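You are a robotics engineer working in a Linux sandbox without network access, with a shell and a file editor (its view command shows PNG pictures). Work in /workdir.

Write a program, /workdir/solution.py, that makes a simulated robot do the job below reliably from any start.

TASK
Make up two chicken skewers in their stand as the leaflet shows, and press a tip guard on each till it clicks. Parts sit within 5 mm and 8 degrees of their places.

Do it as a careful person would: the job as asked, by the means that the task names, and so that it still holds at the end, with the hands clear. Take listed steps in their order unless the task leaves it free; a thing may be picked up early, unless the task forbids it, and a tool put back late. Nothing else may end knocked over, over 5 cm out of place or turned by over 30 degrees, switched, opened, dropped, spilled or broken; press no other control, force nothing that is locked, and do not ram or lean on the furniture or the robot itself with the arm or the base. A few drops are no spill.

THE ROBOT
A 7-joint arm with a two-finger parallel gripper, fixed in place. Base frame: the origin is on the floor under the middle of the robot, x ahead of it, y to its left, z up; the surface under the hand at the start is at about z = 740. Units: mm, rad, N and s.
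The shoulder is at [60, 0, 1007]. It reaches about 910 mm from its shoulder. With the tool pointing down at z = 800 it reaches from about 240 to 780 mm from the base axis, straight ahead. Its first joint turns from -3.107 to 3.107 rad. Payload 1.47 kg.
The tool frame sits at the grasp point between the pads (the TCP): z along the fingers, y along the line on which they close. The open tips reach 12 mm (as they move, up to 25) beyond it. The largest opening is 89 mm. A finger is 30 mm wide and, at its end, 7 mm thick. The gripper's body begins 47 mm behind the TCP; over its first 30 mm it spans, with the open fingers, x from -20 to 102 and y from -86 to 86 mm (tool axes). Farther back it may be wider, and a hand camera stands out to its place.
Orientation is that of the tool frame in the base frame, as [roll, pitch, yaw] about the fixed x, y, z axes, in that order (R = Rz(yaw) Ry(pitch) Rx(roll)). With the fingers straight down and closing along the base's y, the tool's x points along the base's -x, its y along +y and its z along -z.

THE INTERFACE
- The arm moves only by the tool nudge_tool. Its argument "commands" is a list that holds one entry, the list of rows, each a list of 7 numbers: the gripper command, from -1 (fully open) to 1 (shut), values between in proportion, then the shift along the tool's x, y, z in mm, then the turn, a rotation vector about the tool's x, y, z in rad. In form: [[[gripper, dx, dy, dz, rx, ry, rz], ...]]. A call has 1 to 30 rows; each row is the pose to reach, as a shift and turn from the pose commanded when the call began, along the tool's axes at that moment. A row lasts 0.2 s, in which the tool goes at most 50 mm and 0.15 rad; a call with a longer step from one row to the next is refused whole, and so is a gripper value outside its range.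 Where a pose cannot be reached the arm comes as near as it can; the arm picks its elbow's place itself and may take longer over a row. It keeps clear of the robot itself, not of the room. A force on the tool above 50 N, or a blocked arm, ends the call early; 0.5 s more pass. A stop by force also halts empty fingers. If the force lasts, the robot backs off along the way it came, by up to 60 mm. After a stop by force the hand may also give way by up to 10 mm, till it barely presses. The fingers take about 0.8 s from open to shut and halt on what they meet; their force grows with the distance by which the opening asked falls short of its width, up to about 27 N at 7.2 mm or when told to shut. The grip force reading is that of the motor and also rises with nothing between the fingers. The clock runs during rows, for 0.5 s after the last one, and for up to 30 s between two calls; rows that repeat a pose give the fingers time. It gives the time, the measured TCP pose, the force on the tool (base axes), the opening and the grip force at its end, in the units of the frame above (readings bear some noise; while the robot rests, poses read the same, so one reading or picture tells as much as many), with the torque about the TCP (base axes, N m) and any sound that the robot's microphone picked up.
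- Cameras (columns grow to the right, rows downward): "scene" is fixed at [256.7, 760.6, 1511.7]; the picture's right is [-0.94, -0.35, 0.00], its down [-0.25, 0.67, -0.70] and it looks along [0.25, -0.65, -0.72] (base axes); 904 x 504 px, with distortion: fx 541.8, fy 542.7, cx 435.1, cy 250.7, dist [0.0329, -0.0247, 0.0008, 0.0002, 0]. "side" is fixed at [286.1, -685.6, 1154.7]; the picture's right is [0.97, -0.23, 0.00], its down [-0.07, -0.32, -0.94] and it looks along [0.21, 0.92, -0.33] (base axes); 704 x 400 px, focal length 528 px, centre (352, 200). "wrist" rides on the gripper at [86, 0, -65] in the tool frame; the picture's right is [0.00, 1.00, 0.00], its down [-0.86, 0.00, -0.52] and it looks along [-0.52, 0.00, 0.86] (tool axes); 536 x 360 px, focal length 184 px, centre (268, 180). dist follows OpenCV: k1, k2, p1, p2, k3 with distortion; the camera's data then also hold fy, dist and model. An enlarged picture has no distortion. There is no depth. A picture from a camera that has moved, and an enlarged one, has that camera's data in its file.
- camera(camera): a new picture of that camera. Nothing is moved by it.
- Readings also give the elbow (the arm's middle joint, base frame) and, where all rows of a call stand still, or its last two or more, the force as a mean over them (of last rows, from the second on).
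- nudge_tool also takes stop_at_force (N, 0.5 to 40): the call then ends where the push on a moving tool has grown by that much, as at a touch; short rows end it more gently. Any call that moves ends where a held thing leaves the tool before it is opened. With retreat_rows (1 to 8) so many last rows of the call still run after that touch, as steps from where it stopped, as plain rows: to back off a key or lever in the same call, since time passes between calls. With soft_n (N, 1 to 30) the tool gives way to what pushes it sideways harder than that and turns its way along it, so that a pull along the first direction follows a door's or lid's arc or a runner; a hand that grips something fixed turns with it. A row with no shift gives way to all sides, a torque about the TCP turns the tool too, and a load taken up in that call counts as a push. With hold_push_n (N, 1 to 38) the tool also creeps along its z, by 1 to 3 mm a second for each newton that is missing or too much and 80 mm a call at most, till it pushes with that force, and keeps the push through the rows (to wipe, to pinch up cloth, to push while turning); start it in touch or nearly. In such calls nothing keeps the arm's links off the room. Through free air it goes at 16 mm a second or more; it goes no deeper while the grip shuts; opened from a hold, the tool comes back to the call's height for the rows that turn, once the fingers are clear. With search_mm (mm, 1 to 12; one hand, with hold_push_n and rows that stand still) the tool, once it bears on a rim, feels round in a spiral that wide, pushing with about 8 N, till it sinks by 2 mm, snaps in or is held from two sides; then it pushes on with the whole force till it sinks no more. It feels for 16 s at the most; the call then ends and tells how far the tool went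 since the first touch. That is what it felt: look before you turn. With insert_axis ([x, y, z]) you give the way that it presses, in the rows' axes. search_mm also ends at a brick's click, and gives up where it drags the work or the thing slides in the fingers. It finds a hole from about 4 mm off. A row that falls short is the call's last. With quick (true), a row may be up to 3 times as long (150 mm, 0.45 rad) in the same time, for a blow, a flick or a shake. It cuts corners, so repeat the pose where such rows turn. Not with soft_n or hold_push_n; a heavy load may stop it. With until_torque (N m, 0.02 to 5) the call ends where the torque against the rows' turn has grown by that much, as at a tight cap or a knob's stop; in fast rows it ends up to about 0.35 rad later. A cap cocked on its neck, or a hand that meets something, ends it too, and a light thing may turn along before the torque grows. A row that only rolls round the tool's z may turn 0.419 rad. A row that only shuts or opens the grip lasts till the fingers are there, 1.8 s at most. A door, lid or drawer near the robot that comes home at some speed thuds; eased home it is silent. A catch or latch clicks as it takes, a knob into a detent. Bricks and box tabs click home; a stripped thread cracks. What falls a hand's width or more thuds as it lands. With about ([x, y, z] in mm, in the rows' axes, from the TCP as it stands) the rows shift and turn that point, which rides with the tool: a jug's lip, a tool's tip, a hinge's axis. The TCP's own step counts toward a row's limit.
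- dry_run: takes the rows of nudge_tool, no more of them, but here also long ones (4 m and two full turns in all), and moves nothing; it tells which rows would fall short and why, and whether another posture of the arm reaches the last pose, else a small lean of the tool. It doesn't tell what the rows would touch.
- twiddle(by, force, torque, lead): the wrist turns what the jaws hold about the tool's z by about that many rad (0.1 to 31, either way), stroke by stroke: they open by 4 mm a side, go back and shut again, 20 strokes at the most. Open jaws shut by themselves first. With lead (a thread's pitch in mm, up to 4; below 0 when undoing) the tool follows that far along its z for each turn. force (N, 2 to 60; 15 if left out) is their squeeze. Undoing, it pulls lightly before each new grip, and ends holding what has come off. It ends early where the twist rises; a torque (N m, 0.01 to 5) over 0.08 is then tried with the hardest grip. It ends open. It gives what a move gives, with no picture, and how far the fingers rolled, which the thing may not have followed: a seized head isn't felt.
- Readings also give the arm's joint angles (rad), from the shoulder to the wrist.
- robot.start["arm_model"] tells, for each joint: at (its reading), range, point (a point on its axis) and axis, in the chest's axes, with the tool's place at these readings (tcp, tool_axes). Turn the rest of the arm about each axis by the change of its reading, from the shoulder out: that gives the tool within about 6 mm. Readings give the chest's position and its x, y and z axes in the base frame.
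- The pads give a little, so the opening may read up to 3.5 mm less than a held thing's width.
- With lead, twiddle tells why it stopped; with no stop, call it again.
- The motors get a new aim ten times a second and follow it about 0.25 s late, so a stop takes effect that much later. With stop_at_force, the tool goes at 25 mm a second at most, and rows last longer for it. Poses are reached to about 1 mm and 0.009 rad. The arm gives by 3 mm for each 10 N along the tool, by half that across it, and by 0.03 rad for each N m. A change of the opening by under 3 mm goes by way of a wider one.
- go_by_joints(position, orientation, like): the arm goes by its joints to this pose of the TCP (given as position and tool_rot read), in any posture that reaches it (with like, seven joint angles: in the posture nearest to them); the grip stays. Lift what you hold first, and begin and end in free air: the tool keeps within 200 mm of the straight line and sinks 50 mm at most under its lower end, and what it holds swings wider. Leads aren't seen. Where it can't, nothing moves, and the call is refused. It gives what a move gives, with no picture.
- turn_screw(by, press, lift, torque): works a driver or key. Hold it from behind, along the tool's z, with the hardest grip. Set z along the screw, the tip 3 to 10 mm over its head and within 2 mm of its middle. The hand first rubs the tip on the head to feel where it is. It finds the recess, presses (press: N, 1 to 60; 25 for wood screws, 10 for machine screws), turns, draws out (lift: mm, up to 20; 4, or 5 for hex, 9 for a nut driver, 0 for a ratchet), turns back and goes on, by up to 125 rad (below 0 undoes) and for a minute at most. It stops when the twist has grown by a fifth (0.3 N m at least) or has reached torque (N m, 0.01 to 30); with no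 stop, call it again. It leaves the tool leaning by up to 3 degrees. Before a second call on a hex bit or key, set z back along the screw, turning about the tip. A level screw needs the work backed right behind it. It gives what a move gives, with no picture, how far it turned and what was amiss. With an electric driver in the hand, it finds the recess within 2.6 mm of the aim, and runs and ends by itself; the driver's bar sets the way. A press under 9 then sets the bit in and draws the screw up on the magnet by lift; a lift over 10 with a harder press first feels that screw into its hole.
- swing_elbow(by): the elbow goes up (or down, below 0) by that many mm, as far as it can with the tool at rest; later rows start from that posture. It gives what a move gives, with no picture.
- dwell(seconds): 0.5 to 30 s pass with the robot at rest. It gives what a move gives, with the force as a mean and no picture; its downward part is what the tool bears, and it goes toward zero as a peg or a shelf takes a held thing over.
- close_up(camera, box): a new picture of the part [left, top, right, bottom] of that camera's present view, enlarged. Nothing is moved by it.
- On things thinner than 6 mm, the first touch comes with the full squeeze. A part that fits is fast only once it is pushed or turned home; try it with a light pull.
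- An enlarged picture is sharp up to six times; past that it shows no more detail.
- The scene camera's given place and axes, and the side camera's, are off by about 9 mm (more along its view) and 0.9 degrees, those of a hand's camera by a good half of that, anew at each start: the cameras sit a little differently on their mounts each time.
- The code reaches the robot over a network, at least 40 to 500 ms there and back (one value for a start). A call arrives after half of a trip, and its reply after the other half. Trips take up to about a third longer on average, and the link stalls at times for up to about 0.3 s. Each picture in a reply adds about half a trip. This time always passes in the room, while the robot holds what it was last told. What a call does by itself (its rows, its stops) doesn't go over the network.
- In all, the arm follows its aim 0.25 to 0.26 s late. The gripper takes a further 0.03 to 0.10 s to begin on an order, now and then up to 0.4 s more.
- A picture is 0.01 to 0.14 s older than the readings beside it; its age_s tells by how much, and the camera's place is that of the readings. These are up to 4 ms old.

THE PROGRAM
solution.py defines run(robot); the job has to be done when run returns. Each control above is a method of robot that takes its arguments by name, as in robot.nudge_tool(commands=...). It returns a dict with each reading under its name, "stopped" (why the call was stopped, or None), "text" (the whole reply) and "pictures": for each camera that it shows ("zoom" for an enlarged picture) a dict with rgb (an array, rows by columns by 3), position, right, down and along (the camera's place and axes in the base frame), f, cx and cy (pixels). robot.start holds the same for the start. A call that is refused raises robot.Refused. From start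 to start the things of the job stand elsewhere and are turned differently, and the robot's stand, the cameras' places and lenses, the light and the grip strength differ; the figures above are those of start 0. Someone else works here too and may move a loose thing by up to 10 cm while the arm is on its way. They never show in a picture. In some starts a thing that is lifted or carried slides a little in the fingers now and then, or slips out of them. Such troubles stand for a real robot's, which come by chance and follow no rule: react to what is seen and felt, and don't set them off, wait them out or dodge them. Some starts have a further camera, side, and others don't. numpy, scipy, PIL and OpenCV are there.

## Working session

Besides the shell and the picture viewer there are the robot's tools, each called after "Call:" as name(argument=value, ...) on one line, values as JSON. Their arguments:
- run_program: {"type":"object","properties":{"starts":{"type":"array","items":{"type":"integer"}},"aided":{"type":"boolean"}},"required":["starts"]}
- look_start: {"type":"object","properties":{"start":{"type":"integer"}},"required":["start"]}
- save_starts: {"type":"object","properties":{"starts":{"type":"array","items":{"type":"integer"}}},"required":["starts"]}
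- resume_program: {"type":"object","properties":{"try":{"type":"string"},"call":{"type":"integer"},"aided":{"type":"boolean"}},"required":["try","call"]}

Start 0 reads:
clock: 0.0
position: [388.8, -49.4, 1054.4]
tool_rot: [-3.141, 0.0, 3.142]
wrist_force: [0.4, -0.2, -0.4]
torque: [0.0, 0.01, 0.03]
finger_gap: 88.6
grasp_force: 0.1
joint angles: [1.126, -0.916, -0.82, 2.21, -0.62, 1.642, -2.646]
elbow: [3.7, -208.2, 1213.6]
chest position: [-0.0, -0.1, 1006.9]
chest axes: [[1.0, 0.0004, 0.0], [-0.0004, 1.0, 0.0], [0.0, 0.0, 1.0]]
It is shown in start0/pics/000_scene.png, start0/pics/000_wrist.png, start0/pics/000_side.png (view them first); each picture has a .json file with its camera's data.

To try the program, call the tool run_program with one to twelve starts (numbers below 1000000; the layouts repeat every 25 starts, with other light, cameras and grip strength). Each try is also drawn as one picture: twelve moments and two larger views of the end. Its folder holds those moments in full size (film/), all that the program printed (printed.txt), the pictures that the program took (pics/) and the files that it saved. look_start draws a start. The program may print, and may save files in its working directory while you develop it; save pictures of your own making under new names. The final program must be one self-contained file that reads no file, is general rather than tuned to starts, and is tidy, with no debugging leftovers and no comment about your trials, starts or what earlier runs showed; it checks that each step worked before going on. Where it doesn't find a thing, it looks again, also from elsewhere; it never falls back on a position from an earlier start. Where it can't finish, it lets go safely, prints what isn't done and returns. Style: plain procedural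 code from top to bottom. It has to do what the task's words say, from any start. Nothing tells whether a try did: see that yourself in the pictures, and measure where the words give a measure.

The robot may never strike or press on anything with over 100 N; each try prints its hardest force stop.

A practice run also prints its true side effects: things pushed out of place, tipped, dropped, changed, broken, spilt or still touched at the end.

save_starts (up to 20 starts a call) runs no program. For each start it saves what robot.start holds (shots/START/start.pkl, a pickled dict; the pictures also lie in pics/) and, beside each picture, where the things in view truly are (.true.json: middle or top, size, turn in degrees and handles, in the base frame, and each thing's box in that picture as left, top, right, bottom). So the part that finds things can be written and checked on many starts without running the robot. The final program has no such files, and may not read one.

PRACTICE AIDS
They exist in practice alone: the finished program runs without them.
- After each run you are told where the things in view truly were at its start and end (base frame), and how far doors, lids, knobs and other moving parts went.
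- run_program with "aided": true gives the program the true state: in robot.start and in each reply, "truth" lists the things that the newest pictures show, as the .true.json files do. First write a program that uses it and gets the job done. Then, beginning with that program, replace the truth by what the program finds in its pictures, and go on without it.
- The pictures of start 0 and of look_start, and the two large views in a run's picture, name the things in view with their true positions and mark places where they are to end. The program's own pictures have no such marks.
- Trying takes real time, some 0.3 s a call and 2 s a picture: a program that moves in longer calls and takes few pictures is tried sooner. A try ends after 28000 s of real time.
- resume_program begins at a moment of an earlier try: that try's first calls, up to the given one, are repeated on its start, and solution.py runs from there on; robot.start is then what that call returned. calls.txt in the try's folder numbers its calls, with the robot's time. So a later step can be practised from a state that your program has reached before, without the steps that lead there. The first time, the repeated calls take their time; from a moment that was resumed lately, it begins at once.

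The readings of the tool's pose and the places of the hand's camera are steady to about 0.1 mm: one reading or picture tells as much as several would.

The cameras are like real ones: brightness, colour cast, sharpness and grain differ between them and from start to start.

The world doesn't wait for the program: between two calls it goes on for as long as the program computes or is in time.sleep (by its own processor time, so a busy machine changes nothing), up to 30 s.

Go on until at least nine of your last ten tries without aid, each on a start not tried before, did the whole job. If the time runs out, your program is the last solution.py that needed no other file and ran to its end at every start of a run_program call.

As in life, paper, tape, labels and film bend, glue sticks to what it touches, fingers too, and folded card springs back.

```bash
cd /workdir && ls -laR . | head -50 && for f in start0/pics/*.json; do echo $f; cat $f; echo; done
```

```text
.:
total 16
drwxr-xr-x  4 agent agent 4096 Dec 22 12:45 .
drwxr-xr-x 22 root  root  4096 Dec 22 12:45 ..
drwxr-xr-x  2 agent agent 4096 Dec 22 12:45 pics
drwxr-xr-x  3 agent agent 4096 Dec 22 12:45 start0

./pics:
total 8
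drwxr-xr-x 2 agent agent 4096 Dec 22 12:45 .
drwxr-xr-x 4 agent agent 4096 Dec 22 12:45 ..

./start0:
total 12
drwxr-xr-x 3 agent agent 4096 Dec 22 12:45 .
drwxr-xr-x 4 agent agent 4096 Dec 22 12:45 ..
drwxr-xr-x 2 agent agent 4096 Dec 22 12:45 pics

./start0/pics:
total 1296
drwxr-xr-x 2 agent agent   4096 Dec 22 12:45 .
drwxr-xr-x 3 agent agent   4096 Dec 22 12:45 ..
-rw-r--r-- 1 agent agent    275 Jan  1  1970 000_scene.json
-rw-r--r-- 1 agent agent 604333 Jan  1  1970 000_scene.png
-rw-r--r-- 1 agent agent    196 Jan  1  1970 000_side.json
-rw-r--r-- 1 agent agent 414221 Jan  1  1970 000_side.png
-rw-r--r-- 1 agent agent    193 Jan  1  1970 000_wrist.json
-rw-r--r-- 1 agent agent 280333 Jan  1  1970 000_wrist.png
start0/pics/000_scene.json
{"position": [256.7, 760.6, 1511.7], "right": [-0.9353, -0.3538, 0.0], "down": [-0.2535, 0.6702, -0.6976], "along": [0.2468, -0.6524, -0.7165], "f": 541.8, "cx": 435.1, "cy": 250.7, "fy": 542.7, "dist": [0.0329, -0.0247, 0.0008, 0.0002, 0], "model": "radial", "age_s": 0.103}
start0/pics/000_side.json
{"position": [286.1, -685.6, 1154.7], "right": [0.974, -0.2263, 0.0], "down": [-0.0749, -0.3222, -0.9437], "along": [0.2136, 0.9192, -0.3308], "f": 528.0, "cx": 352.0, "cy": 200.0, "age_s": 0.097}
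start0/pics/000_wrist.json
{"position": [301.4, -49.4, 1119.1], "right": [0.0017, 1.0, -0.0015], "down": [0.856, -0.0007, 0.5171], "along": [0.5171, -0.0022, -0.856], "f": 183.8, "cx": 268.0, "cy": 180.0, "age_s": 0.107}
```

View /workdir/start0/pics/000_scene.png

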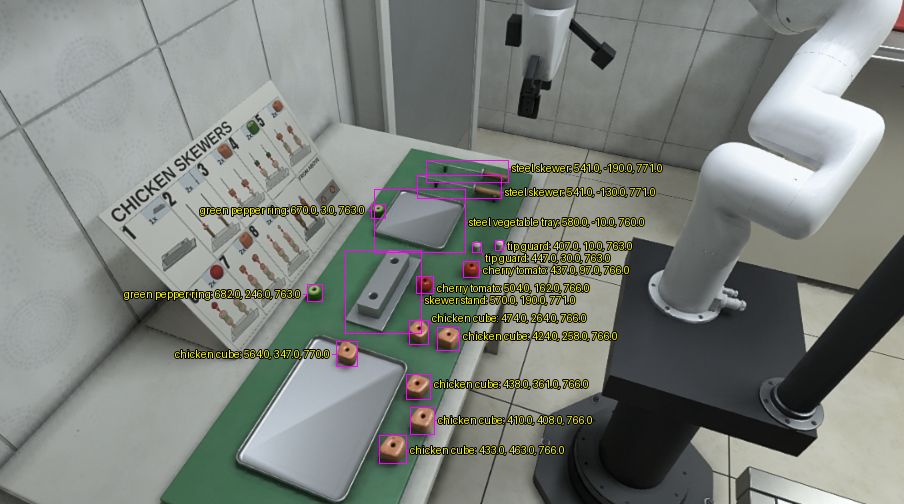

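View /workdir/start0/pics/000_wrist.png

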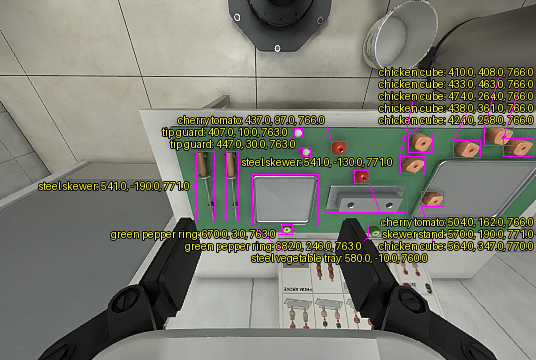

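View /workdir/start0/pics/000_side.png

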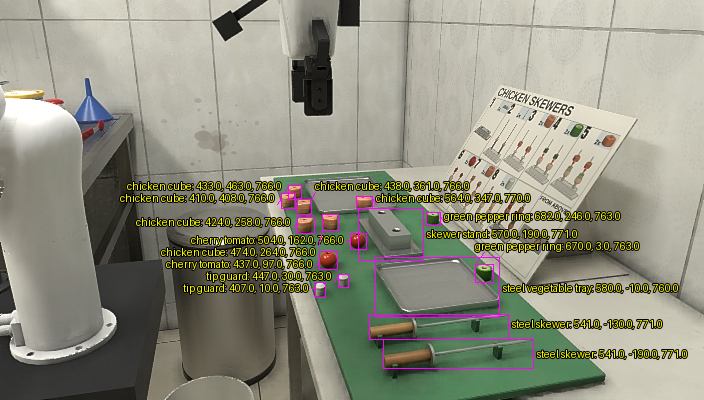

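Call:
save_starts(starts=[0,1,2,3,4,5,6,7,8,9,10,11,12,13,14,15,16,17,18,19])

```text
shots/0: start.pkl, pics/000_scene.true.json, pics/000_wrist.true.json, pics/000_side.true.json
shots/1: start.pkl, pics/000_scene.true.json, pics/000_wrist.true.json, pics/000_side.true.json
shots/2: start.pkl, pics/000_scene.true.json, pics/000_wrist.true.json, pics/000_side.true.json
shots/3: start.pkl, pics/000_scene.true.json, pics/000_wrist.true.json, pics/000_side.true.json
shots/4: start.pkl, pics/000_scene.true.json, pics/000_wrist.true.json, pics/000_side.true.json
shots/5: start.pkl, pics/000_scene.true.json, pics/000_wrist.true.json, pics/000_side.true.json
shots/6: start.pkl, pics/000_scene.true.json, pics/000_wrist.true.json, pics/000_side.true.json
shots/7: start.pkl, pics/000_scene.true.json, pics/000_wrist.true.json, pics/000_side.true.json
shots/8: start.pkl, pics/000_scene.true.json, pics/000_wrist.true.json, pics/000_side.true.json
shots/9: start.pkl, pics/000_scene.true.json, pics/000_wrist.true.json, pics/000_side.true.json
shots/10: start.pkl, pics/000_scene.true.json, pics/000_wrist.true.json, pics/000_side.true.json
shots/11: start.pkl, pics/000_scene.true.json, pics/000_wrist.true.json, pics/000_side.true.json
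shots/12: start.pkl, pics/000_scene.true.json, pics/000_wrist.true.json, pics/000_side.true.json
shots/13: start.pkl, pics/000_scene.true.json, pics/000_wrist.true.json, pics/000_side.true.json
shots/14: start.pkl, pics/000_scene.true.json, pics/000_wrist.true.json, pics/000_side.true.json
shots/15: start.pkl, pics/000_scene.true.json, pics/000_wrist.true.json, pics/000_side.true.json
shots/16: start.pkl, pics/000_scene.true.json, pics/000_wrist.true.json, pics/000_side.true.json
shots/17: start.pkl, pics/000_scene.true.json, pics/000_wrist.true.json, pics/000_side.true.json
shots/18: start.pkl, pics/000_scene.true.json, pics/000_wrist.true.json, pics/000_side.true.json
shots/19: start.pkl, pics/000_scene.true.json, pics/000_wrist.true.json, pics/000_side.true.json
```

```bash
cd /workdir && nproc && free -g && python3 -c "import cv2, scipy, numpy, PIL; print(cv2.__version__, scipy.__version__, numpy.__version__, PIL.__version__)"; python3 --version; pip list 2>/dev/null | head -50
```

```text
2
               total        used        free      shared  buff/cache   available
Mem:               3           0           3           0           0           3
Swap:              0           0           0
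4.12.0 1.16.1 2.3.5 12.3.0
Python 3.13.15
```

Call:
save_starts(starts=[20,21,22,23,24,25,26,27,28,29,30,31,32,33,34,35,36,37,38,39])

```text
shots/20: start.pkl, pics/000_scene.true.json, pics/000_wrist.true.json, pics/000_side.true.json
shots/21: start.pkl, pics/000_scene.true.json, pics/000_wrist.true.json, pics/000_side.true.json
shots/22: start.pkl, pics/000_scene.true.json, pics/000_wrist.true.json, pics/000_side.true.json
shots/23: start.pkl, pics/000_scene.true.json, pics/000_wrist.true.json, pics/000_side.true.json
shots/24: start.pkl, pics/000_scene.true.json, pics/000_wrist.true.json, pics/000_side.true.json
shots/25: start.pkl, pics/000_scene.true.json, pics/000_wrist.true.json, pics/000_side.true.json
shots/26: start.pkl, pics/000_scene.true.json, pics/000_wrist.true.json, pics/000_side.true.json
shots/27: start.pkl, pics/000_scene.true.json, pics/000_wrist.true.json, pics/000_side.true.json
shots/28: start.pkl, pics/000_scene.true.json, pics/000_wrist.true.json, pics/000_side.true.json
shots/29: start.pkl, pics/000_scene.true.json, pics/000_wrist.true.json, pics/000_side.true.json
shots/30: start.pkl, pics/000_scene.true.json, pics/000_wrist.true.json, pics/000_side.true.json
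shots/31: start.pkl, pics/000_scene.true.json, pics/000_wrist.true.json, pics/000_side.true.json
shots/32: start.pkl, pics/000_scene.true.json, pics/000_wrist.true.json, pics/000_side.true.json
shots/33: start.pkl, pics/000_scene.true.json, pics/000_wrist.true.json, pics/000_side.true.json
shots/34: start.pkl, pics/000_scene.true.json, pics/000_wrist.true.json, pics/000_side.true.json
shots/35: start.pkl, pics/000_scene.true.json, pics/000_wrist.true.json, pics/000_side.true.json
shots/36: start.pkl, pics/000_scene.true.json, pics/000_wrist.true.json, pics/000_side.true.json
shots/37: start.pkl, pics/000_scene.true.json, pics/000_wrist.true.json, pics/000_side.true.json
shots/38: start.pkl, pics/000_scene.true.json, pics/000_wrist.true.json, pics/000_side.true.json
shots/39: start.pkl, pics/000_scene.true.json, pics/000_wrist.true.json, pics/000_side.true.json
```

```bash
cd /workdir && ls shots/0/pics && cat shots/0/pics/000_scene.true.json && python3 -c "
import pickle
s=pickle.load(open('shots/0/start.pkl','rb'))
for k,v in s.items():
    if k=='pictures':
        for c,p in v.items():
            print(c,{a:(b.shape if hasattr(b,'shape') and a=='rgb' else b) for a,b in p.items()})
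    else: print(k,':',v)
"
```

```text
000_scene.json
000_scene.png
000_scene.true.json
000_side.json
000_side.png
000_side.true.json
000_wrist.json
000_wrist.png
000_wrist.true.json
{"time_s": 0.0, "things": [{"name": "steel skewer", "centre": [541.0, -130.0, 771.0], "size": [26.0, 26.0, 192.0], "yaw": -90.0, "tilt": 90, "foot_top_z": [758.0, 784.0], "box": [417, 175, 501, 198]}, {"name": "chicken cube", "centre": [564.0, 347.0, 770.0], "size": [29.0, 29.0, 24.0], "yaw": -4.0, "tilt": 0, "foot_top_z": [758.0, 782.0], "box": [336, 341, 357, 366]}, {"name": "green pepper ring", "centre": [670.0, 3.0, 763.0], "size": [26.0, 26.0, 18.0], "yaw": 124.0, "tilt": 0, "foot_top_z": [754.0, 772.0], "box": [371, 204, 385, 218]}, {"name": "chicken cube", "centre": [424.0, 258.0, 766.0], "size": [29.0, 29.0, 24.0], "yaw": 75.0, "tilt": 0, "foot_top_z": [754.0, 778.0], "box": [437, 327, 459, 350]}, {"name": "cherry tomato", "centre": [504.0, 162.0, 766.0], "size": [30.0, 28.0, 25.0], "yaw": 161.0, "tilt": 0, "foot_top_z": [754.0, 779.0], "box": [416, 276, 433, 293]}, {"name": "chicken cube", "centre": [438.0, 361.0, 766.0], "size": [29.0, 29.0, 24.0], "yaw": -101.0, "tilt": 0, "foot_top_z": [754.0, 778.0], "box": [406, 374, 430, 399]}, {"name": "steel skewer", "centre": [541.0, -190.0, 771.0], "size": [26.0, 26.0, 192.0], "yaw": -90.0, "tilt": 90, "foot_top_z": [758.0, 784.0], "box": [426, 160, 508, 182]}, {"name": "chicken cube", "centre": [474.0, 264.0, 766.0], "size": [29.0, 29.0, 24.0], "yaw": -25.0, "tilt": 0, "foot_top_z": [754.0, 778.0], "box": [409, 320, 428, 344]}, {"name": "green pepper ring", "centre": [682.0, 246.0, 763.0], "size": [26.0, 26.0, 18.0], "yaw": 70.0, "tilt": 0, "foot_top_z": [754.0, 772.0], "box": [307, 284, 322, 301]}, {"name": "chicken cube", "centre": [433.0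, 463.0, 766.0], "size": [29.0, 29.0, 24.0], "yaw": 85.0, "tilt": 0, "foot_top_z": [754.0, 778.0], "box": [379, 435, 406, 463]}, {"name": "cherry tomato", "centre": [437.0, 97.0, 766.0], "size": [30.0, 28.0, 25.0], "yaw": 51.0, "tilt": 0, "foot_top_z": [754.0, 779.0], "box": [463, 261, 479, 277]}, {"name": "chicken cube", "centre": [410.0, 408.0, 766.0], "size": [29.0, 29.0, 24.0], "yaw": 85.0, "tilt": 0, "foot_top_z": [754.0, 778.0], "box": [410, 407, 434, 434]}, {"name": "tip guard", "centre": [407.0, 10.0, 763.0], "size": [15.0, 15.0, 18.0], "yaw": -17.0, "tilt": 0, "foot_top_z": [754.0, 772.0], "box": [495, 240, 503, 250]}, {"name": "tip guard", "centre": [447.0, 30.0, 763.0], "size": [15.0, 15.0, 18.0], "yaw": -78.0, "tilt": 0, "foot_top_z": [754.0, 772.0], "box": [472, 242, 481, 252]}, {"name": "steel vegetable tray", "centre": [580.0, -10.0, 760.0], "size": [150.0, 150.0, 12.0], "yaw": -90.0, "tilt": 0, "foot_top_z": [754.0, 766.0], "box": [374, 189, 465, 252]}, {"name": "skewer stand", "centre": [570.0, 190.0, 771.0], "size": [180.0, 70.0, 34.0], "yaw": -90.0, "tilt": 0, "foot_top_z": [754.0, 788.0], "box": [345, 250, 421, 333]}]}stopped : None
text : clock: 0.0
position: [388.8, -49.4, 1054.4]
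tool_rot: [-3.141, 0.0, 3.142]
wrist_force: [0.4, -0.2, -0.4]
torque: [0.0, 0.01, 0.03]
finger_gap: 88.6
grasp_force: 0.1
joint angles: [1.126, -0.916, -0.82, 2.21, -0.62, 1.642, -2.646]
elbow: [3.7, -208.2, 1213.6]
chest position: [-0.0, -0.1, 1006.9]
chest axes: [[1.0, 0.0004, 0.0], [-0.0004, 1.0, 0.0], [0.0, 0.0, 1.0]]
clock : 0.0
position : [388.8, -49.4, 1054.4]
tool_rot : [-3.141, 0.0, 3.142]
wrist_force : [0.4, -0.2, -0.4]
torque : [0.0, 0.01, 0.03]
finger_gap : 88.6
grasp_force : 0.1
joint angles : [1.126, -0.916, -0.82, 2.21, -0.62, 1.642, -2.646]
elbow : [3.7, -208.2, 1213.6]
chest position : [-0.0, -0.1, 1006.9]
chest axes : [[1.0, 0.0004, 0.0], [-0.0004, 1.0, 0.0], [0.0, 0.0, 1.0]]
scene {'position': array([ 256.7,  760.6, 1511.7]), 'right': array([-0.9353, -0.3538,  0.    ]), 'down': array([-0.2535,  0.6702, -0.6976]), 'along': array([ 0.2468, -0.6524, -0.7165]), 'f': 541.8, 'cx': 435.1, 'cy': 250.7, 'fy': 542.7, 'dist': array([ 0.0329, -0.0247,  0.0008,  0.0002,  0.    ]), 'model': 'radial', 'age_s': 0.103, 'rgb': (504, 904, 3)}
wrist {'position': array([ 301.4,  -49.4, 1119.1]), 'right': array([ 0.0017,  1.    , -0.0015]), 'down': array([ 8.560e-01, -7.000e-04,  5.171e-01]), 'along': array([ 0.5171, -0.0022, -0.856 ]), 'f': 183.8, 'cx': 268.0, 'cy': 180.0, 'age_s': 0.107, 'rgb': (360, 536, 3)}
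side {'position': array([ 286.1, -685.6, 1154.7]), 'right': array([ 0.974 , -0.2263,  0.    ]), 'down': array([-0.0749, -0.3222, -0.9437]), 'along': array([ 0.2136,  0.9192, -0.3308]), 'f': 528.0, 'cx': 352.0, 'cy': 200.0, 'age_s': 0.097, 'rgb': (400, 704, 3)}
arm_model : {'at': [1.12609, -0.91595, -0.8203, 2.20889, -0.62029, 1.64288, -2.6454], 'range': [[-3.05433, 3.05433], [-2.02458, 2.05949], [-3.05433, 3.05433], [-0.05236, 3.15905], [-3.05433, 3.05433], [-1.65806, 3.10669], [-3.05433, 3.05433]], 'point': [[60.0, 0.0, 0.0], [60.0, 0.0, 0.0], [-40.0, -209.8, 178.5], [4.1, -206.6, 206.9], [322.0, -85.7, 294.3], [322.0, -85.7, 294.3], [388.7, -49.5, 197.2]], 'axis': [[0.0, 0.0, 1.0], [-0.9027, 0.4302, 0.0], [-0.3412, -0.716, 0.6091], [-0.424, 0.6955, 0.5801], [0.8771, 0.4749, 0.0716], [-0.4762, 0.8793, 0.0003], [-0.0005, 0.0001, -1.0]], 'slides': [False, False, False, False, False, False, False], 'tcp': [388.7, -49.5, 47.4], 'tool_axes': [[-1.0, -0.0001, 0.0005], [-0.0001, 1.0, 0.0001], [-0.0005, 0.0001, -1.0]]}
```

```bash
cd /workdir && mkdir -p v && cat > mont.py <<'E'
import pickle,cv2,numpy as np,sys
def mont(ims,cols):
    h=max(i.shape[0] for i in ims);w=max(i.shape[1] for i in ims)
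    rows=(len(ims)+cols-1)//cols
    o=np.zeros((rows*h,cols*w,3),np.uint8)
    for k,i in enumerate(ims):
        o[k//cols*h:k//cols*h+i.shape[0],k%cols*w:k%cols*w+i.shape[1]]=i
    return o
def save(n,im): cv2.imwrite(n,np.ascontiguousarray(im[...,::-1]))
def start(s): return pickle.load(open(f'/workdir/shots/{s}/start.pkl','rb'))
E
python3 -c "
from mont import *
import json
for c in ['scene','wrist','side']:
    ims=[]
    for s in range(12):
        st=start(s)
        if c in st['pictures']:
            im=st['pictures'][c]['rgb'].copy(); cv2.putText(im,str(s),(5,25),0,1,(255,255,0),2); ims.append(im)
    m=mont(ims,3)
    if c=='scene': m=cv2.resize(m,None,fx=.72,fy=.72,interpolation=cv2.INTER_AREA)
    save(f'v/{c}.png',m)
for s in range(40):
    st=start(s)
    th={}
    for c in st['pictures']:
        for t in json.load(open(f'shots/{s}/pics/000_{c}.true.json'))['things']:
            th[(t['name'],tuple(t['centre']))]=t
    print(s,st['position'],st['tool_rot'],st['chest position'],list(st['pictures']),[ (p['rgb'].shape,p['f']) for p in st['pictures'].values()])
    if s<26:
      for k in sorted(th):
        t=th[k]
        if 'skewer' in k[0]: print('    ',k[0],t['centre'],t['size'],t['yaw'],t['tilt'])
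      from collections import Counter
      print('    ',dict(Counter((k[0],tuple(t['size'])) for k,t in th.items())))
"
```

```text
0 [388.8, -49.4, 1054.4] [-3.141, 0.0, 3.142] [-0.0, -0.1, 1006.9] ['scene', 'wrist', 'side'] [((504, 904, 3), 541.8), ((360, 536, 3), 183.8), ((400, 704, 3), 528.0)]
     skewer stand [570.0, 190.0, 771.0] [180.0, 70.0, 34.0] -90.0 0
     steel skewer [541.0, -190.0, 771.0] [26.0, 26.0, 192.0] -90.0 90
     steel skewer [541.0, -130.0, 771.0] [26.0, 26.0, 192.0] -90.0 90
     {('steel skewer', (26.0, 26.0, 192.0)): 2, ('chicken cube', (29.0, 29.0, 24.0)): 6, ('green pepper ring', (26.0, 26.0, 18.0)): 2, ('cherry tomato', (30.0, 28.0, 25.0)): 2, ('tip guard', (15.0, 15.0, 18.0)): 2, ('steel vegetable tray', (150.0, 150.0, 12.0)): 1, ('skewer stand', (180.0, 70.0, 34.0)): 1}
1 [116.9, 499.1, 1070.8] [-3.142, 0.0, -3.141] [0.0, -0.1, 1007.1] ['scene', 'wrist', 'side'] [((504, 904, 3), 621.4), ((360, 536, 3), 183.8), ((400, 704, 3), 549.5)]
     skewer stand [269.0, 537.0, 771.0] [180.0, 70.0, 34.0] -45.0 0
     steel skewer [474.0, 291.0, 771.0] [26.0, 26.0, 192.0] -45.0 90
     steel skewer [517.0, 248.0, 771.0] [26.0, 26.0, 192.0] -45.0 90
     {('steel skewer', (26.0, 26.0, 192.0)): 2, ('chicken cube', (29.0, 29.0, 24.0)): 6, ('green pepper ring', (26.0, 26.0, 18.0)): 2, ('cherry tomato', (30.0, 28.0, 25.0)): 2, ('tip guard', (15.0, 15.0, 18.0)): 2, ('skewer stand', (180.0, 70.0, 34.0)): 1, ('long green board', (880.0, 300.0, 32.0)): 1}
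2 [431.4, -167.4, 1080.0] [-3.141, 0.0, -3.142] [-0.1, 0.0, 1007.0] ['scene', 'wrist', 'side'] [((504, 904, 3), 549.9), ((360, 536, 3), 183.8), ((400, 704, 3), 549.5)]
     steel skewer [441.0, -90.0, 771.0] [26.0, 26.0, 192.0] -90.0 90
     steel skewer [441.0, -30.0, 771.0] [26.0, 26.0, 192.0] -90.0 90
     {('steel skewer', (26.0, 26.0, 192.0)): 2, ('chicken cube', (29.0, 29.0, 24.0)): 6, ('green pepper ring', (26.0, 26.0, 18.0)): 2, ('cherry tomato', (30.0, 28.0, 25.0)): 2, ('tip guard', (15.0, 15.0, 18.0)): 2, ('steel vegetable tray', (150.0, 150.0, 12.0)): 1}
3 [436.0, 308.5, 1008.2] [-3.141, 0.0, -3.141] [0.0, -0.2, 1006.9] ['scene', 'wrist', 'side'] [((504, 904, 3), 565.5), ((360, 536, 3), 183.8), ((400, 704, 3), 540.5)]
     skewer stand [304.0, 502.0, 771.0] [180.0, 70.0, 34.0] -45.0 0
     steel skewer [510.0, 255.0, 771.0] [26.0, 26.0, 192.0] -45.0 90
     steel skewer [552.0, 213.0, 771.0] [26.0, 26.0, 192.0] -45.0 90
     {('steel skewer', (26.0, 26.0, 192.0)): 2, ('chicken cube', (29.0, 29.0, 24.0)): 6, ('green pepper ring', (26.0, 26.0, 18.0)): 2, ('cherry tomato', (30.0, 28.0, 25.0)): 2, ('tip guard', (15.0, 15.0, 18.0)): 2, ('steel vegetable tray', (150.0, 150.0, 12.0)): 1, ('skewer stand', (180.0, 70.0, 34.0)): 1}
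4 [428.7, 273.5, 1045.1] [3.142, 0.0, 3.141] [-0.0, -0.0, 1007.1] ['scene', 'wrist', 'side'] [((504, 904, 3), 690.4), ((360, 536, 3), 183.8), ((400, 704, 3), 511.9)]
     skewer stand [470.0, 190.0, 771.0] [180.0, 70.0, 34.0] -90.0 0
     steel skewer [441.0, -190.0, 771.0] [26.0, 26.0, 192.0] -90.0 90
     steel skewer [441.0, -130.0, 771.0] [26.0, 26.0, 192.0] -90.0 90
     {('steel skewer', (26.0, 26.0, 192.0)): 2, ('chicken cube', (29.0, 29.0, 24.0)): 6, ('green pepper ring', (26.0, 26.0, 18.0)): 2, ('cherry tomato', (30.0, 28.0, 25.0)): 2, ('tip guard', (15.0, 15.0, 18.0)): 2, ('skewer stand', (180.0, 70.0, 34.0)): 1, ('long green board', (880.0, 300.0, 32.0)): 1}
5 [243.0, 392.7, 1003.5] [-3.141, 0.0, 3.142] [-0.0, 0.0, 1007.0] ['scene', 'wrist', 'side'] [((504, 904, 3), 610.2), ((360, 536, 3), 183.8), ((400, 704, 3), 538.1)]
     steel skewer [591.0, -140.0, 771.0] [26.0, 26.0, 192.0] -90.0 90
     steel skewer [591.0, -80.0, 771.0] [26.0, 26.0, 192.0] -90.0 90
     {('steel skewer', (26.0, 26.0, 192.0)): 2, ('chicken cube', (29.0, 29.0, 24.0)): 6, ('green pepper ring', (26.0, 26.0, 18.0)): 2, ('cherry tomato', (30.0, 28.0, 25.0)): 2, ('tip guard', (15.0, 15.0, 18.0)): 2, ('steel meat tray', (230.0, 170.0, 12.0)): 1}
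6 [427.5, 280.4, 1012.3] [-3.142, 0.0, -3.141] [-0.3, 0.1, 1006.9] ['scene', 'wrist', 'side'] [((504, 904, 3), 662.3), ((360, 536, 3), 183.8), ((400, 704, 3), 547.4)]
     skewer stand [470.0, 90.0, 771.0] [180.0, 70.0, 34.0] -90.0 0
     steel skewer [441.0, -290.0, 771.0] [26.0, 26.0, 192.0] -90.0 90
     steel skewer [441.0, -230.0, 771.0] [26.0, 26.0, 192.0] -90.0 90
     {('steel skewer', (26.0, 26.0, 192.0)): 2, ('chicken cube', (29.0, 29.0, 24.0)): 6, ('green pepper ring', (26.0, 26.0, 18.0)): 2, ('cherry tomato', (30.0, 28.0, 25.0)): 2, ('tip guard', (15.0, 15.0, 18.0)): 2, ('steel meat tray', (230.0, 170.0, 12.0)): 1, ('skewer stand', (180.0, 70.0, 34.0)): 1}
7 [67.0, 453.7, 1021.7] [-3.141, 0.0, 3.141] [0.2, -0.0, 1006.8] ['scene', 'wrist', 'side'] [((504, 904, 3), 635.9), ((360, 536, 3), 183.8), ((400, 704, 3), 549.5)]
     skewer stand [269.0, 537.0, 771.0] [180.0, 70.0, 34.0] -45.0 0
     steel skewer [474.0, 291.0, 771.0] [26.0, 26.0, 192.0] -45.0 90
     steel skewer [517.0, 248.0, 771.0] [26.0, 26.0, 192.0] -45.0 90
     {('steel skewer', (26.0, 26.0, 192.0)): 2, ('chicken cube', (29.0, 29.0, 24.0)): 6, ('green pepper ring', (26.0, 26.0, 18.0)): 2, ('cherry tomato', (30.0, 28.0, 25.0)): 2, ('tip guard', (15.0, 15.0, 18.0)): 2, ('skewer stand', (180.0, 70.0, 34.0)): 1, ('long green board', (880.0, 300.0, 32.0)): 1}
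8 [424.8, 272.0, 1072.8] [3.142, 0.0, 3.142] [0.1, 0.1, 1006.9] ['scene', 'wrist', 'side'] [((504, 904, 3), 575.9), ((360, 536, 3), 183.8), ((400, 704, 3), 526.0)]
     skewer stand [304.0, 502.0, 771.0] [180.0, 70.0, 34.0] -45.0 0
     steel skewer [510.0, 255.0, 771.0] [26.0, 26.0, 192.0] -45.0 90
     steel skewer [552.0, 213.0, 771.0] [26.0, 26.0, 192.0] -45.0 90
     {('steel skewer', (26.0, 26.0, 192.0)): 2, ('chicken cube', (29.0, 29.0, 24.0)): 6, ('green pepper ring', (26.0, 26.0, 18.0)): 2, ('cherry tomato', (30.0, 28.0, 25.0)): 2, ('tip guard', (15.0, 15.0, 18.0)): 2, ('steel vegetable tray', (150.0, 150.0, 12.0)): 1, ('skewer stand', (180.0, 70.0, 34.0)): 1}
9 [298.8, 417.6, 1045.8] [-3.141, 0.0, -3.142] [-0.0, 0.1, 1007.0] ['scene', 'wrist', 'side'] [((504, 904, 3), 690.4), ((360, 536, 3), 183.8), ((400, 704, 3), 549.5)]
     skewer stand [470.0, 240.0, 771.0] [180.0, 70.0, 34.0] -90.0 0
     steel skewer [441.0, -140.0, 771.0] [26.0, 26.0, 192.0] -90.0 90
     steel skewer [441.0, -80.0, 771.0] [26.0, 26.0, 192.0] -90.0 90
     {('steel skewer', (26.0, 26.0, 192.0)): 2, ('chicken cube', (29.0, 29.0, 24.0)): 6, ('green pepper ring', (26.0, 26.0, 18.0)): 2, ('cherry tomato', (30.0, 28.0, 25.0)): 2, ('tip guard', (15.0, 15.0, 18.0)): 2, ('steel meat tray', (230.0, 170.0, 12.0)): 1, ('skewer stand', (180.0, 70.0, 34.0)): 1}
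10 [380.8, 150.9, 1049.4] [-3.141, 0.0, -3.141] [-0.0, 0.0, 1007.0] ['scene', 'wrist', 'side'] [((504, 904, 3), 599.3), ((360, 536, 3), 183.8), ((400, 704, 3), 542.9)]
     skewer stand [470.0, 90.0, 771.0] [180.0, 70.0, 34.0] -90.0 0
     steel skewer [441.0, -290.0, 771.0] [26.0, 26.0, 192.0] -90.0 90
     steel skewer [441.0, -230.0, 771.0] [26.0, 26.0, 192.0] -90.0 90
     {('steel skewer', (26.0, 26.0, 192.0)): 2, ('chicken cube', (29.0, 29.0, 24.0)): 6, ('green pepper ring', (26.0, 26.0, 18.0)): 2, ('cherry tomato', (30.0, 28.0, 25.0)): 2, ('tip guard', (15.0, 15.0, 18.0)): 2, ('skewer stand', (180.0, 70.0, 34.0)): 1, ('long green board', (880.0, 300.0, 32.0)): 1}
11 [3.5, 473.7, 1078.4] [-3.142, 0.0, -3.141] [-0.2, -0.2, 1007.2] ['scene', 'wrist', 'side'] [((504, 904, 3), 568.3), ((360, 536, 3), 183.8), ((400, 704, 3), 540.0)]
     steel skewer [545.0, 220.0, 771.0] [26.0, 26.0, 192.0] -45.0 90
     steel skewer [588.0, 177.0, 771.0] [26.0, 26.0, 192.0] -45.0 90
     {('steel skewer', (26.0, 26.0, 192.0)): 2, ('chicken cube', (29.0, 29.0, 24.0)): 6, ('green pepper ring', (26.0, 26.0, 18.0)): 2, ('cherry tomato', (30.0, 28.0, 25.0)): 2, ('tip guard', (15.0, 15.0, 18.0)): 2, ('steel meat tray', (230.0, 170.0, 12.0)): 1}
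12 [379.8, 144.3, 1067.9] [-3.141, 0.0, -3.141] [0.0, -0.0, 1007.1] ['scene', 'wrist', 'side'] [((504, 904, 3), 533.4), ((360, 536, 3), 183.8), ((400, 704, 3), 519.2)]
     steel skewer [510.0, 255.0, 771.0] [26.0, 26.0, 192.0] -45.0 90
     steel skewer [552.0, 213.0, 771.0] [26.0, 26.0, 192.0] -45.0 90
     {('steel skewer', (26.0, 26.0, 192.0)): 2, ('chicken cube', (29.0, 29.0, 24.0)): 6, ('green pepper ring', (26.0, 26.0, 18.0)): 2, ('cherry tomato', (30.0, 28.0, 25.0)): 2, ('tip guard', (15.0, 15.0, 18.0)): 2, ('steel vegetable tray', (150.0, 150.0, 12.0)): 1}
13 [185.4, 381.9, 1026.1] [-3.141, 0.0, 3.141] [0.1, -0.2, 1007.2] ['scene', 'wrist', 'side'] [((504, 904, 3), 610.3), ((360, 536, 3), 183.8), ((400, 704, 3), 549.5)]
     skewer stand [269.0, 537.0, 771.0] [180.0, 70.0, 34.0] -45.0 0
     steel skewer [474.0, 291.0, 771.0] [26.0, 26.0, 192.0] -45.0 90
     steel skewer [517.0, 248.0, 771.0] [26.0, 26.0, 192.0] -45.0 90
     {('steel skewer', (26.0, 26.0, 192.0)): 2, ('chicken cube', (29.0, 29.0, 24.0)): 6, ('green pepper ring', (26.0, 26.0, 18.0)): 2, ('cherry tomato', (30.0, 28.0, 25.0)): 2, ('tip guard', (15.0, 15.0, 18.0)): 2, ('skewer stand', (180.0, 70.0, 34.0)): 1, ('long green board', (880.0, 300.0, 32.0)): 1}
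14 [338.2, 130.9, 1015.3] [-3.14, 0.0, 3.142] [-0.2, 0.0, 1007.1] ['scene', 'wrist', 'side'] [((504, 904, 3), 508.7), ((360, 536, 3), 183.8), ((400, 704, 3), 549.5)]
     steel skewer [474.0, 291.0, 771.0] [26.0, 26.0, 192.0] -45.0 90
     steel skewer [517.0, 248.0, 771.0] [26.0, 26.0, 192.0] -45.0 90
     {('steel skewer', (26.0, 26.0, 192.0)): 2, ('chicken cube', (29.0, 29.0, 24.0)): 6, ('green pepper ring', (26.0, 26.0, 18.0)): 2, ('cherry tomato', (30.0, 28.0, 25.0)): 2, ('tip guard', (15.0, 15.0, 18.0)): 2, ('steel vegetable tray', (150.0, 150.0, 12.0)): 1}
15 [385.7, 255.7, 1105.3] [-3.142, 0.0, -3.142] [-0.0, -0.1, 1007.1] ['scene', 'wrist', 'side'] [((504, 904, 3), 659.1), ((360, 536, 3), 183.8), ((400, 704, 3), 549.5)]
     skewer stand [304.0, 502.0, 771.0] [180.0, 70.0, 34.0] -45.0 0
     steel skewer [510.0, 255.0, 771.0] [26.0, 26.0, 192.0] -45.0 90
     steel skewer [552.0, 213.0, 771.0] [26.0, 26.0, 192.0] -45.0 90
     {('steel skewer', (26.0, 26.0, 192.0)): 2, ('chicken cube', (29.0, 29.0, 24.0)): 6, ('green pepper ring', (26.0, 26.0, 18.0)): 2, ('cherry tomato', (30.0, 28.0, 25.0)): 2, ('tip guard', (15.0, 15.0, 18.0)): 2, ('steel vegetable tray', (150.0, 150.0, 12.0)): 1, ('skewer stand', (180.0, 70.0, 34.0)): 1}
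16 [458.8, 61.4, 1026.0] [3.142, 0.0, -3.141] [0.2, 0.0, 1007.0] ['scene', 'wrist', 'side'] [((504, 904, 3), 611.0), ((360, 536, 3), 183.8), ((400, 704, 3), 549.5)]
     skewer stand [470.0, 90.0, 771.0] [180.0, 70.0, 34.0] -90.0 0
     steel skewer [441.0, -290.0, 771.0] [26.0, 26.0, 192.0] -90.0 90
     steel skewer [441.0, -230.0, 771.0] [26.0, 26.0, 192.0] -90.0 90
     {('steel skewer', (26.0, 26.0, 192.0)): 2, ('chicken cube', (29.0, 29.0, 24.0)): 6, ('green pepper ring', (26.0, 26.0, 18.0)): 2, ('cherry tomato', (30.0, 28.0, 25.0)): 2, ('tip guard', (15.0, 15.0, 18.0)): 2, ('skewer stand', (180.0, 70.0, 34.0)): 1, ('long green board', (880.0, 300.0, 32.0)): 1}
17 [414.3, 101.8, 1108.9] [3.141, 0.0, -3.142] [0.0, -0.0, 1007.2] ['scene', 'wrist', 'side'] [((504, 904, 3), 508.8), ((360, 536, 3), 183.8), ((400, 704, 3), 502.3)]
     skewer stand [470.0, 190.0, 771.0] [180.0, 70.0, 34.0] -90.0 0
     steel skewer [441.0, -190.0, 771.0] [26.0, 26.0, 192.0] -90.0 90
     steel skewer [441.0, -130.0, 771.0] [26.0, 26.0, 192.0] -90.0 90
     {('steel skewer', (26.0, 26.0, 192.0)): 2, ('chicken cube', (29.0, 29.0, 24.0)): 6, ('green pepper ring', (26.0, 26.0, 18.0)): 2, ('cherry tomato', (30.0, 28.0, 25.0)): 2, ('tip guard', (15.0, 15.0, 18.0)): 2, ('skewer stand', (180.0, 70.0, 34.0)): 1, ('long green board', (880.0, 300.0, 32.0)): 1}
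18 [151.7, -390.8, 1068.6] [-3.142, 0.0, 3.142] [-0.1, -0.0, 1007.0] ['scene', 'wrist', 'side'] [((504, 904, 3), 642.7), ((360, 536, 3), 183.8), ((400, 704, 3), 549.5)]
     steel skewer [354.0, -482.0, 771.0] [26.0, 26.0, 192.0] -135.0 90
     steel skewer [397.0, -439.0, 771.0] [26.0, 26.0, 192.0] -135.0 90
     {('steel skewer', (26.0, 26.0, 192.0)): 2, ('chicken cube', (29.0, 29.0, 24.0)): 6, ('green pepper ring', (26.0, 26.0, 18.0)): 2, ('cherry tomato', (30.0, 28.0, 25.0)): 2, ('tip guard', (15.0, 15.0, 18.0)): 2}
19 [318.8, 319.0, 1036.3] [-3.142, 0.0, -3.142] [-0.0, -0.0, 1007.0] ['scene', 'wrist', 'side'] [((504, 904, 3), 665.1), ((360, 536, 3), 183.8), ((400, 704, 3), 549.5)]
     skewer stand [470.0, 240.0, 771.0] [180.0, 70.0, 34.0] -90.0 0
     steel skewer [441.0, -140.0, 771.0] [26.0, 26.0, 192.0] -90.0 90
     steel skewer [441.0, -80.0, 771.0] [26.0, 26.0, 192.0] -90.0 90
     {('steel skewer', (26.0, 26.0, 192.0)): 2, ('chicken cube', (29.0, 29.0, 24.0)): 6, ('green pepper ring', (26.0, 26.0, 18.0)): 2, ('cherry tomato', (30.0, 28.0, 25.0)): 2, ('tip guard', (15.0, 15.0, 18.0)): 2, ('skewer stand', (180.0, 70.0, 34.0)): 1, ('long green board', (880.0, 300.0, 32.0)): 1}
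20 [291.6, 388.3, 1084.9] [-3.141, 0.0, -3.141] [-0.1, 0.1, 1006.9] ['scene', 'wrist', 'side'] [((504, 904, 3), 613.1), ((360, 536, 3), 183.8), ((400, 704, 3), 488.3)]
     skewer stand [470.0, 190.0, 771.0] [180.0, 70.0, 34.0] -90.0 0
     steel skewer [441.0, -190.0, 771.0] [26.0, 26.0, 192.0] -90.0 90
     steel skewer [441.0, -130.0, 771.0] [26.0, 26.0, 192.0] -90.0 90
     {('steel skewer', (26.0, 26.0, 192.0)): 2, ('chicken cube', (29.0, 29.0, 24.0)): 6, ('green pepper ring', (26.0, 26.0, 18.0)): 2, ('cherry tomato', (30.0, 28.0, 25.0)): 2, ('tip guard', (15.0, 15.0, 18.0)): 2, ('steel meat tray', (230.0, 170.0, 12.0)): 1, ('skewer stand', (180.0, 70.0, 34.0)): 1}
21 [382.5, -84.0, 1071.5] [3.141, 0.0, -3.142] [-0.0, -0.1, 1006.9] ['scene', 'wrist', 'side'] [((504, 904, 3), 618.7), ((360, 536, 3), 183.8), ((400, 704, 3), 549.2)]
     steel skewer [441.0, -140.0, 771.0] [26.0, 26.0, 192.0] -90.0 90
     steel skewer [441.0, -80.0, 771.0] [26.0, 26.0, 192.0] -90.0 90
     {('steel skewer', (26.0, 26.0, 192.0)): 2, ('chicken cube', (29.0, 29.0, 24.0)): 6, ('green pepper ring', (26.0, 26.0, 18.0)): 2, ('cherry tomato', (30.0, 28.0, 25.0)): 2, ('tip guard', (15.0, 15.0, 18.0)): 2, ('steel vegetable tray', (150.0, 150.0, 12.0)): 1}
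22 [390.7, -28.8, 1082.5] [3.141, 0.0, -3.141] [0.1, -0.1, 1006.9] ['scene', 'wrist', 'side'] [((504, 904, 3), 581.3), ((360, 536, 3), 183.8), ((400, 704, 3), 531.7)]
     skewer stand [520.0, 240.0, 771.0] [180.0, 70.0, 34.0] -90.0 0
     steel skewer [491.0, -140.0, 771.0] [26.0, 26.0, 192.0] -90.0 90
     steel skewer [491.0, -80.0, 771.0] [26.0, 26.0, 192.0] -90.0 90
     {('steel skewer', (26.0, 26.0, 192.0)): 2, ('chicken cube', (29.0, 29.0, 24.0)): 6, ('green pepper ring', (26.0, 26.0, 18.0)): 2, ('cherry tomato', (30.0, 28.0, 25.0)): 2, ('tip guard', (15.0, 15.0, 18.0)): 2, ('steel vegetable tray', (150.0, 150.0, 12.0)): 1, ('skewer stand', (180.0, 70.0, 34.0)): 1}
23 [413.9, 106.3, 1042.9] [3.142, 0.0, 3.141] [0.1, 0.1, 1007.1] ['scene', 'wrist', 'side'] [((504, 904, 3), 690.4), ((360, 536, 3), 183.8), ((400, 704, 3), 549.5)]
     skewer stand [420.0, 240.0, 771.0] [180.0, 70.0, 34.0] -90.0 0
     steel skewer [391.0, -140.0, 771.0] [26.0, 26.0, 192.0] -90.0 90
     steel skewer [391.0, -80.0, 771.0] [26.0, 26.0, 192.0] -90.0 90
     {('steel skewer', (26.0, 26.0, 192.0)): 2, ('chicken cube', (29.0, 29.0, 24.0)): 6, ('green pepper ring', (26.0, 26.0, 18.0)): 2, ('cherry tomato', (30.0, 28.0, 25.0)): 2, ('tip guard', (15.0, 15.0, 18.0)): 2, ('steel vegetable tray', (150.0, 150.0, 12.0)): 1, ('skewer stand', (180.0, 70.0, 34.0)): 1}
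24 [421.6, -159.3, 1039.8] [-3.141, 0.0, 3.142] [-0.0, -0.1, 1006.9] ['scene', 'wrist', 'side'] [((504, 904, 3), 605.8), ((360, 536, 3), 183.8), ((400, 704, 3), 532.2)]
     skewer stand [470.0, 140.0, 771.0] [180.0, 70.0, 34.0] -90.0 0
     steel skewer [441.0, -240.0, 771.0] [26.0, 26.0, 192.0] -90.0 90
     steel skewer [441.0, -180.0, 771.0] [26.0, 26.0, 192.0] -90.0 90
     {('steel skewer', (26.0, 26.0, 192.0)): 2, ('chicken cube', (29.0, 29.0, 24.0)): 6, ('green pepper ring', (26.0, 26.0, 18.0)): 2, ('cherry tomato', (30.0, 28.0, 25.0)): 2, ('tip guard', (15.0, 15.0, 18.0)): 2, ('steel vegetable tray', (150.0, 150.0, 12.0)): 1, ('skewer stand', (180.0, 70.0, 34.0)): 1}
25 [401.9, -128.2, 1046.6] [3.142, 0.0, -3.142] [0.1, 0.2, 1006.9] ['scene', 'wrist', 'side'] [((504, 904, 3), 598.8), ((360, 536, 3), 183.8), ((400, 704, 3), 549.5)]
     steel skewer [541.0, -190.0, 771.0] [26.0, 26.0, 192.0] -90.0 90
     steel skewer [541.0, -130.0, 771.0] [26.0, 26.0, 192.0] -90.0 90
     {('steel skewer', (26.0, 26.0, 192.0)): 2, ('chicken cube', (29.0, 29.0, 24.0)): 6, ('green pepper ring', (26.0, 26.0, 18.0)): 2, ('cherry tomato', (30.0, 28.0, 25.0)): 2, ('tip guard', (15.0, 15.0, 18.0)): 2, ('steel vegetable tray', (150.0, 150.0, 12.0)): 1}
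26 [375.6, 281.3, 1090.5] [-3.142, 0.0, -3.142] [-0.2, 0.0, 1006.9] ['scene', 'wrist', 'side'] [((504, 904, 3), 598.0), ((360, 536, 3), 183.8), ((400, 704, 3), 549.5)]
27 [408.3, 19.7, 1101.1] [-3.142, 0.0, 3.142] [-0.3, -0.0, 1007.1] ['scene', 'wrist', 'side'] [((504, 904, 3), 535.5), ((360, 536, 3), 183.8), ((400, 704, 3), 549.5)]
28 [289.5, 421.5, 1079.1] [-3.142, 0.0, 3.141] [0.1, 0.1, 1006.9] ['scene', 'wrist', 'side'] [((504, 904, 3), 602.4), ((360, 536, 3), 183.8), ((400, 704, 3), 498.7)]
29 [374.8, -113.8, 1066.4] [-3.142, 0.0, -3.141] [-0.1, 0.0, 1006.9] ['scene', 'wrist', 'side'] [((504, 904, 3), 582.0), ((360, 536, 3), 183.8), ((400, 704, 3), 549.5)]
30 [521.8, -37.2, 1017.6] [-3.14, 0.002, -3.142] [-0.0, 0.1, 1007.0] ['scene', 'wrist', 'side'] [((504, 904, 3), 614.9), ((360, 536, 3), 183.8), ((400, 704, 3), 549.5)]
31 [458.6, 61.5, 1039.0] [-3.141, 0.0, 3.142] [0.0, 0.1, 1006.8] ['scene', 'wrist', 'side'] [((504, 904, 3), 674.6), ((360, 536, 3), 183.8), ((400, 704, 3), 549.5)]
32 [386.4, 28.3, 1055.5] [-3.141, 0.0, 3.14] [0.0, 0.2, 1007.0] ['scene', 'wrist', 'side'] [((504, 904, 3), 617.8), ((360, 536, 3), 183.8), ((400, 704, 3), 549.5)]
33 [350.5, 331.9, 1105.4] [3.142, 0.0, -3.141] [0.1, 0.0, 1007.1] ['scene', 'wrist', 'side'] [((504, 904, 3), 603.8), ((360, 536, 3), 183.8), ((400, 704, 3), 531.7)]
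34 [391.6, -125.5, 1057.2] [-3.141, 0.002, -3.14] [-0.1, 0.0, 1007.0] ['scene', 'wrist', 'side'] [((504, 904, 3), 661.8), ((360, 536, 3), 183.8), ((400, 704, 3), 549.5)]
35 [283.8, -265.1, 1060.9] [3.141, 0.0, -3.141] [0.2, 0.2, 1007.0] ['scene', 'wrist', 'side'] [((504, 904, 3), 640.4), ((360, 536, 3), 183.8), ((400, 704, 3), 549.5)]
36 [391.0, 25.2, 1080.1] [-3.142, 0.0, 3.142] [-0.2, -0.0, 1007.2] ['scene', 'wrist', 'side'] [((504, 904, 3), 582.9), ((360, 536, 3), 183.8), ((400, 704, 3), 544.1)]
37 [412.6, 338.8, 1073.2] [3.142, 0.0, 3.141] [0.1, 0.0, 1007.0] ['scene', 'wrist', 'side'] [((504, 904, 3), 559.2), ((360, 536, 3), 183.8), ((400, 704, 3), 483.7)]
38 [402.5, 227.9, 1061.3] [3.142, 0.0, -3.141] [-0.1, 0.0, 1007.0] ['scene', 'wrist', 'side'] [((504, 904, 3), 690.4), ((360, 536, 3), 183.8), ((400, 704, 3), 518.1)]
39 [134.6, 381.7, 1089.1] [3.142, 0.0, -3.142] [-0.1, -0.1, 1007.0] ['scene', 'wrist', 'side'] [((504, 904, 3), 532.0), ((360, 536, 3), 183.8), ((400, 704, 3), 506.2)]
```

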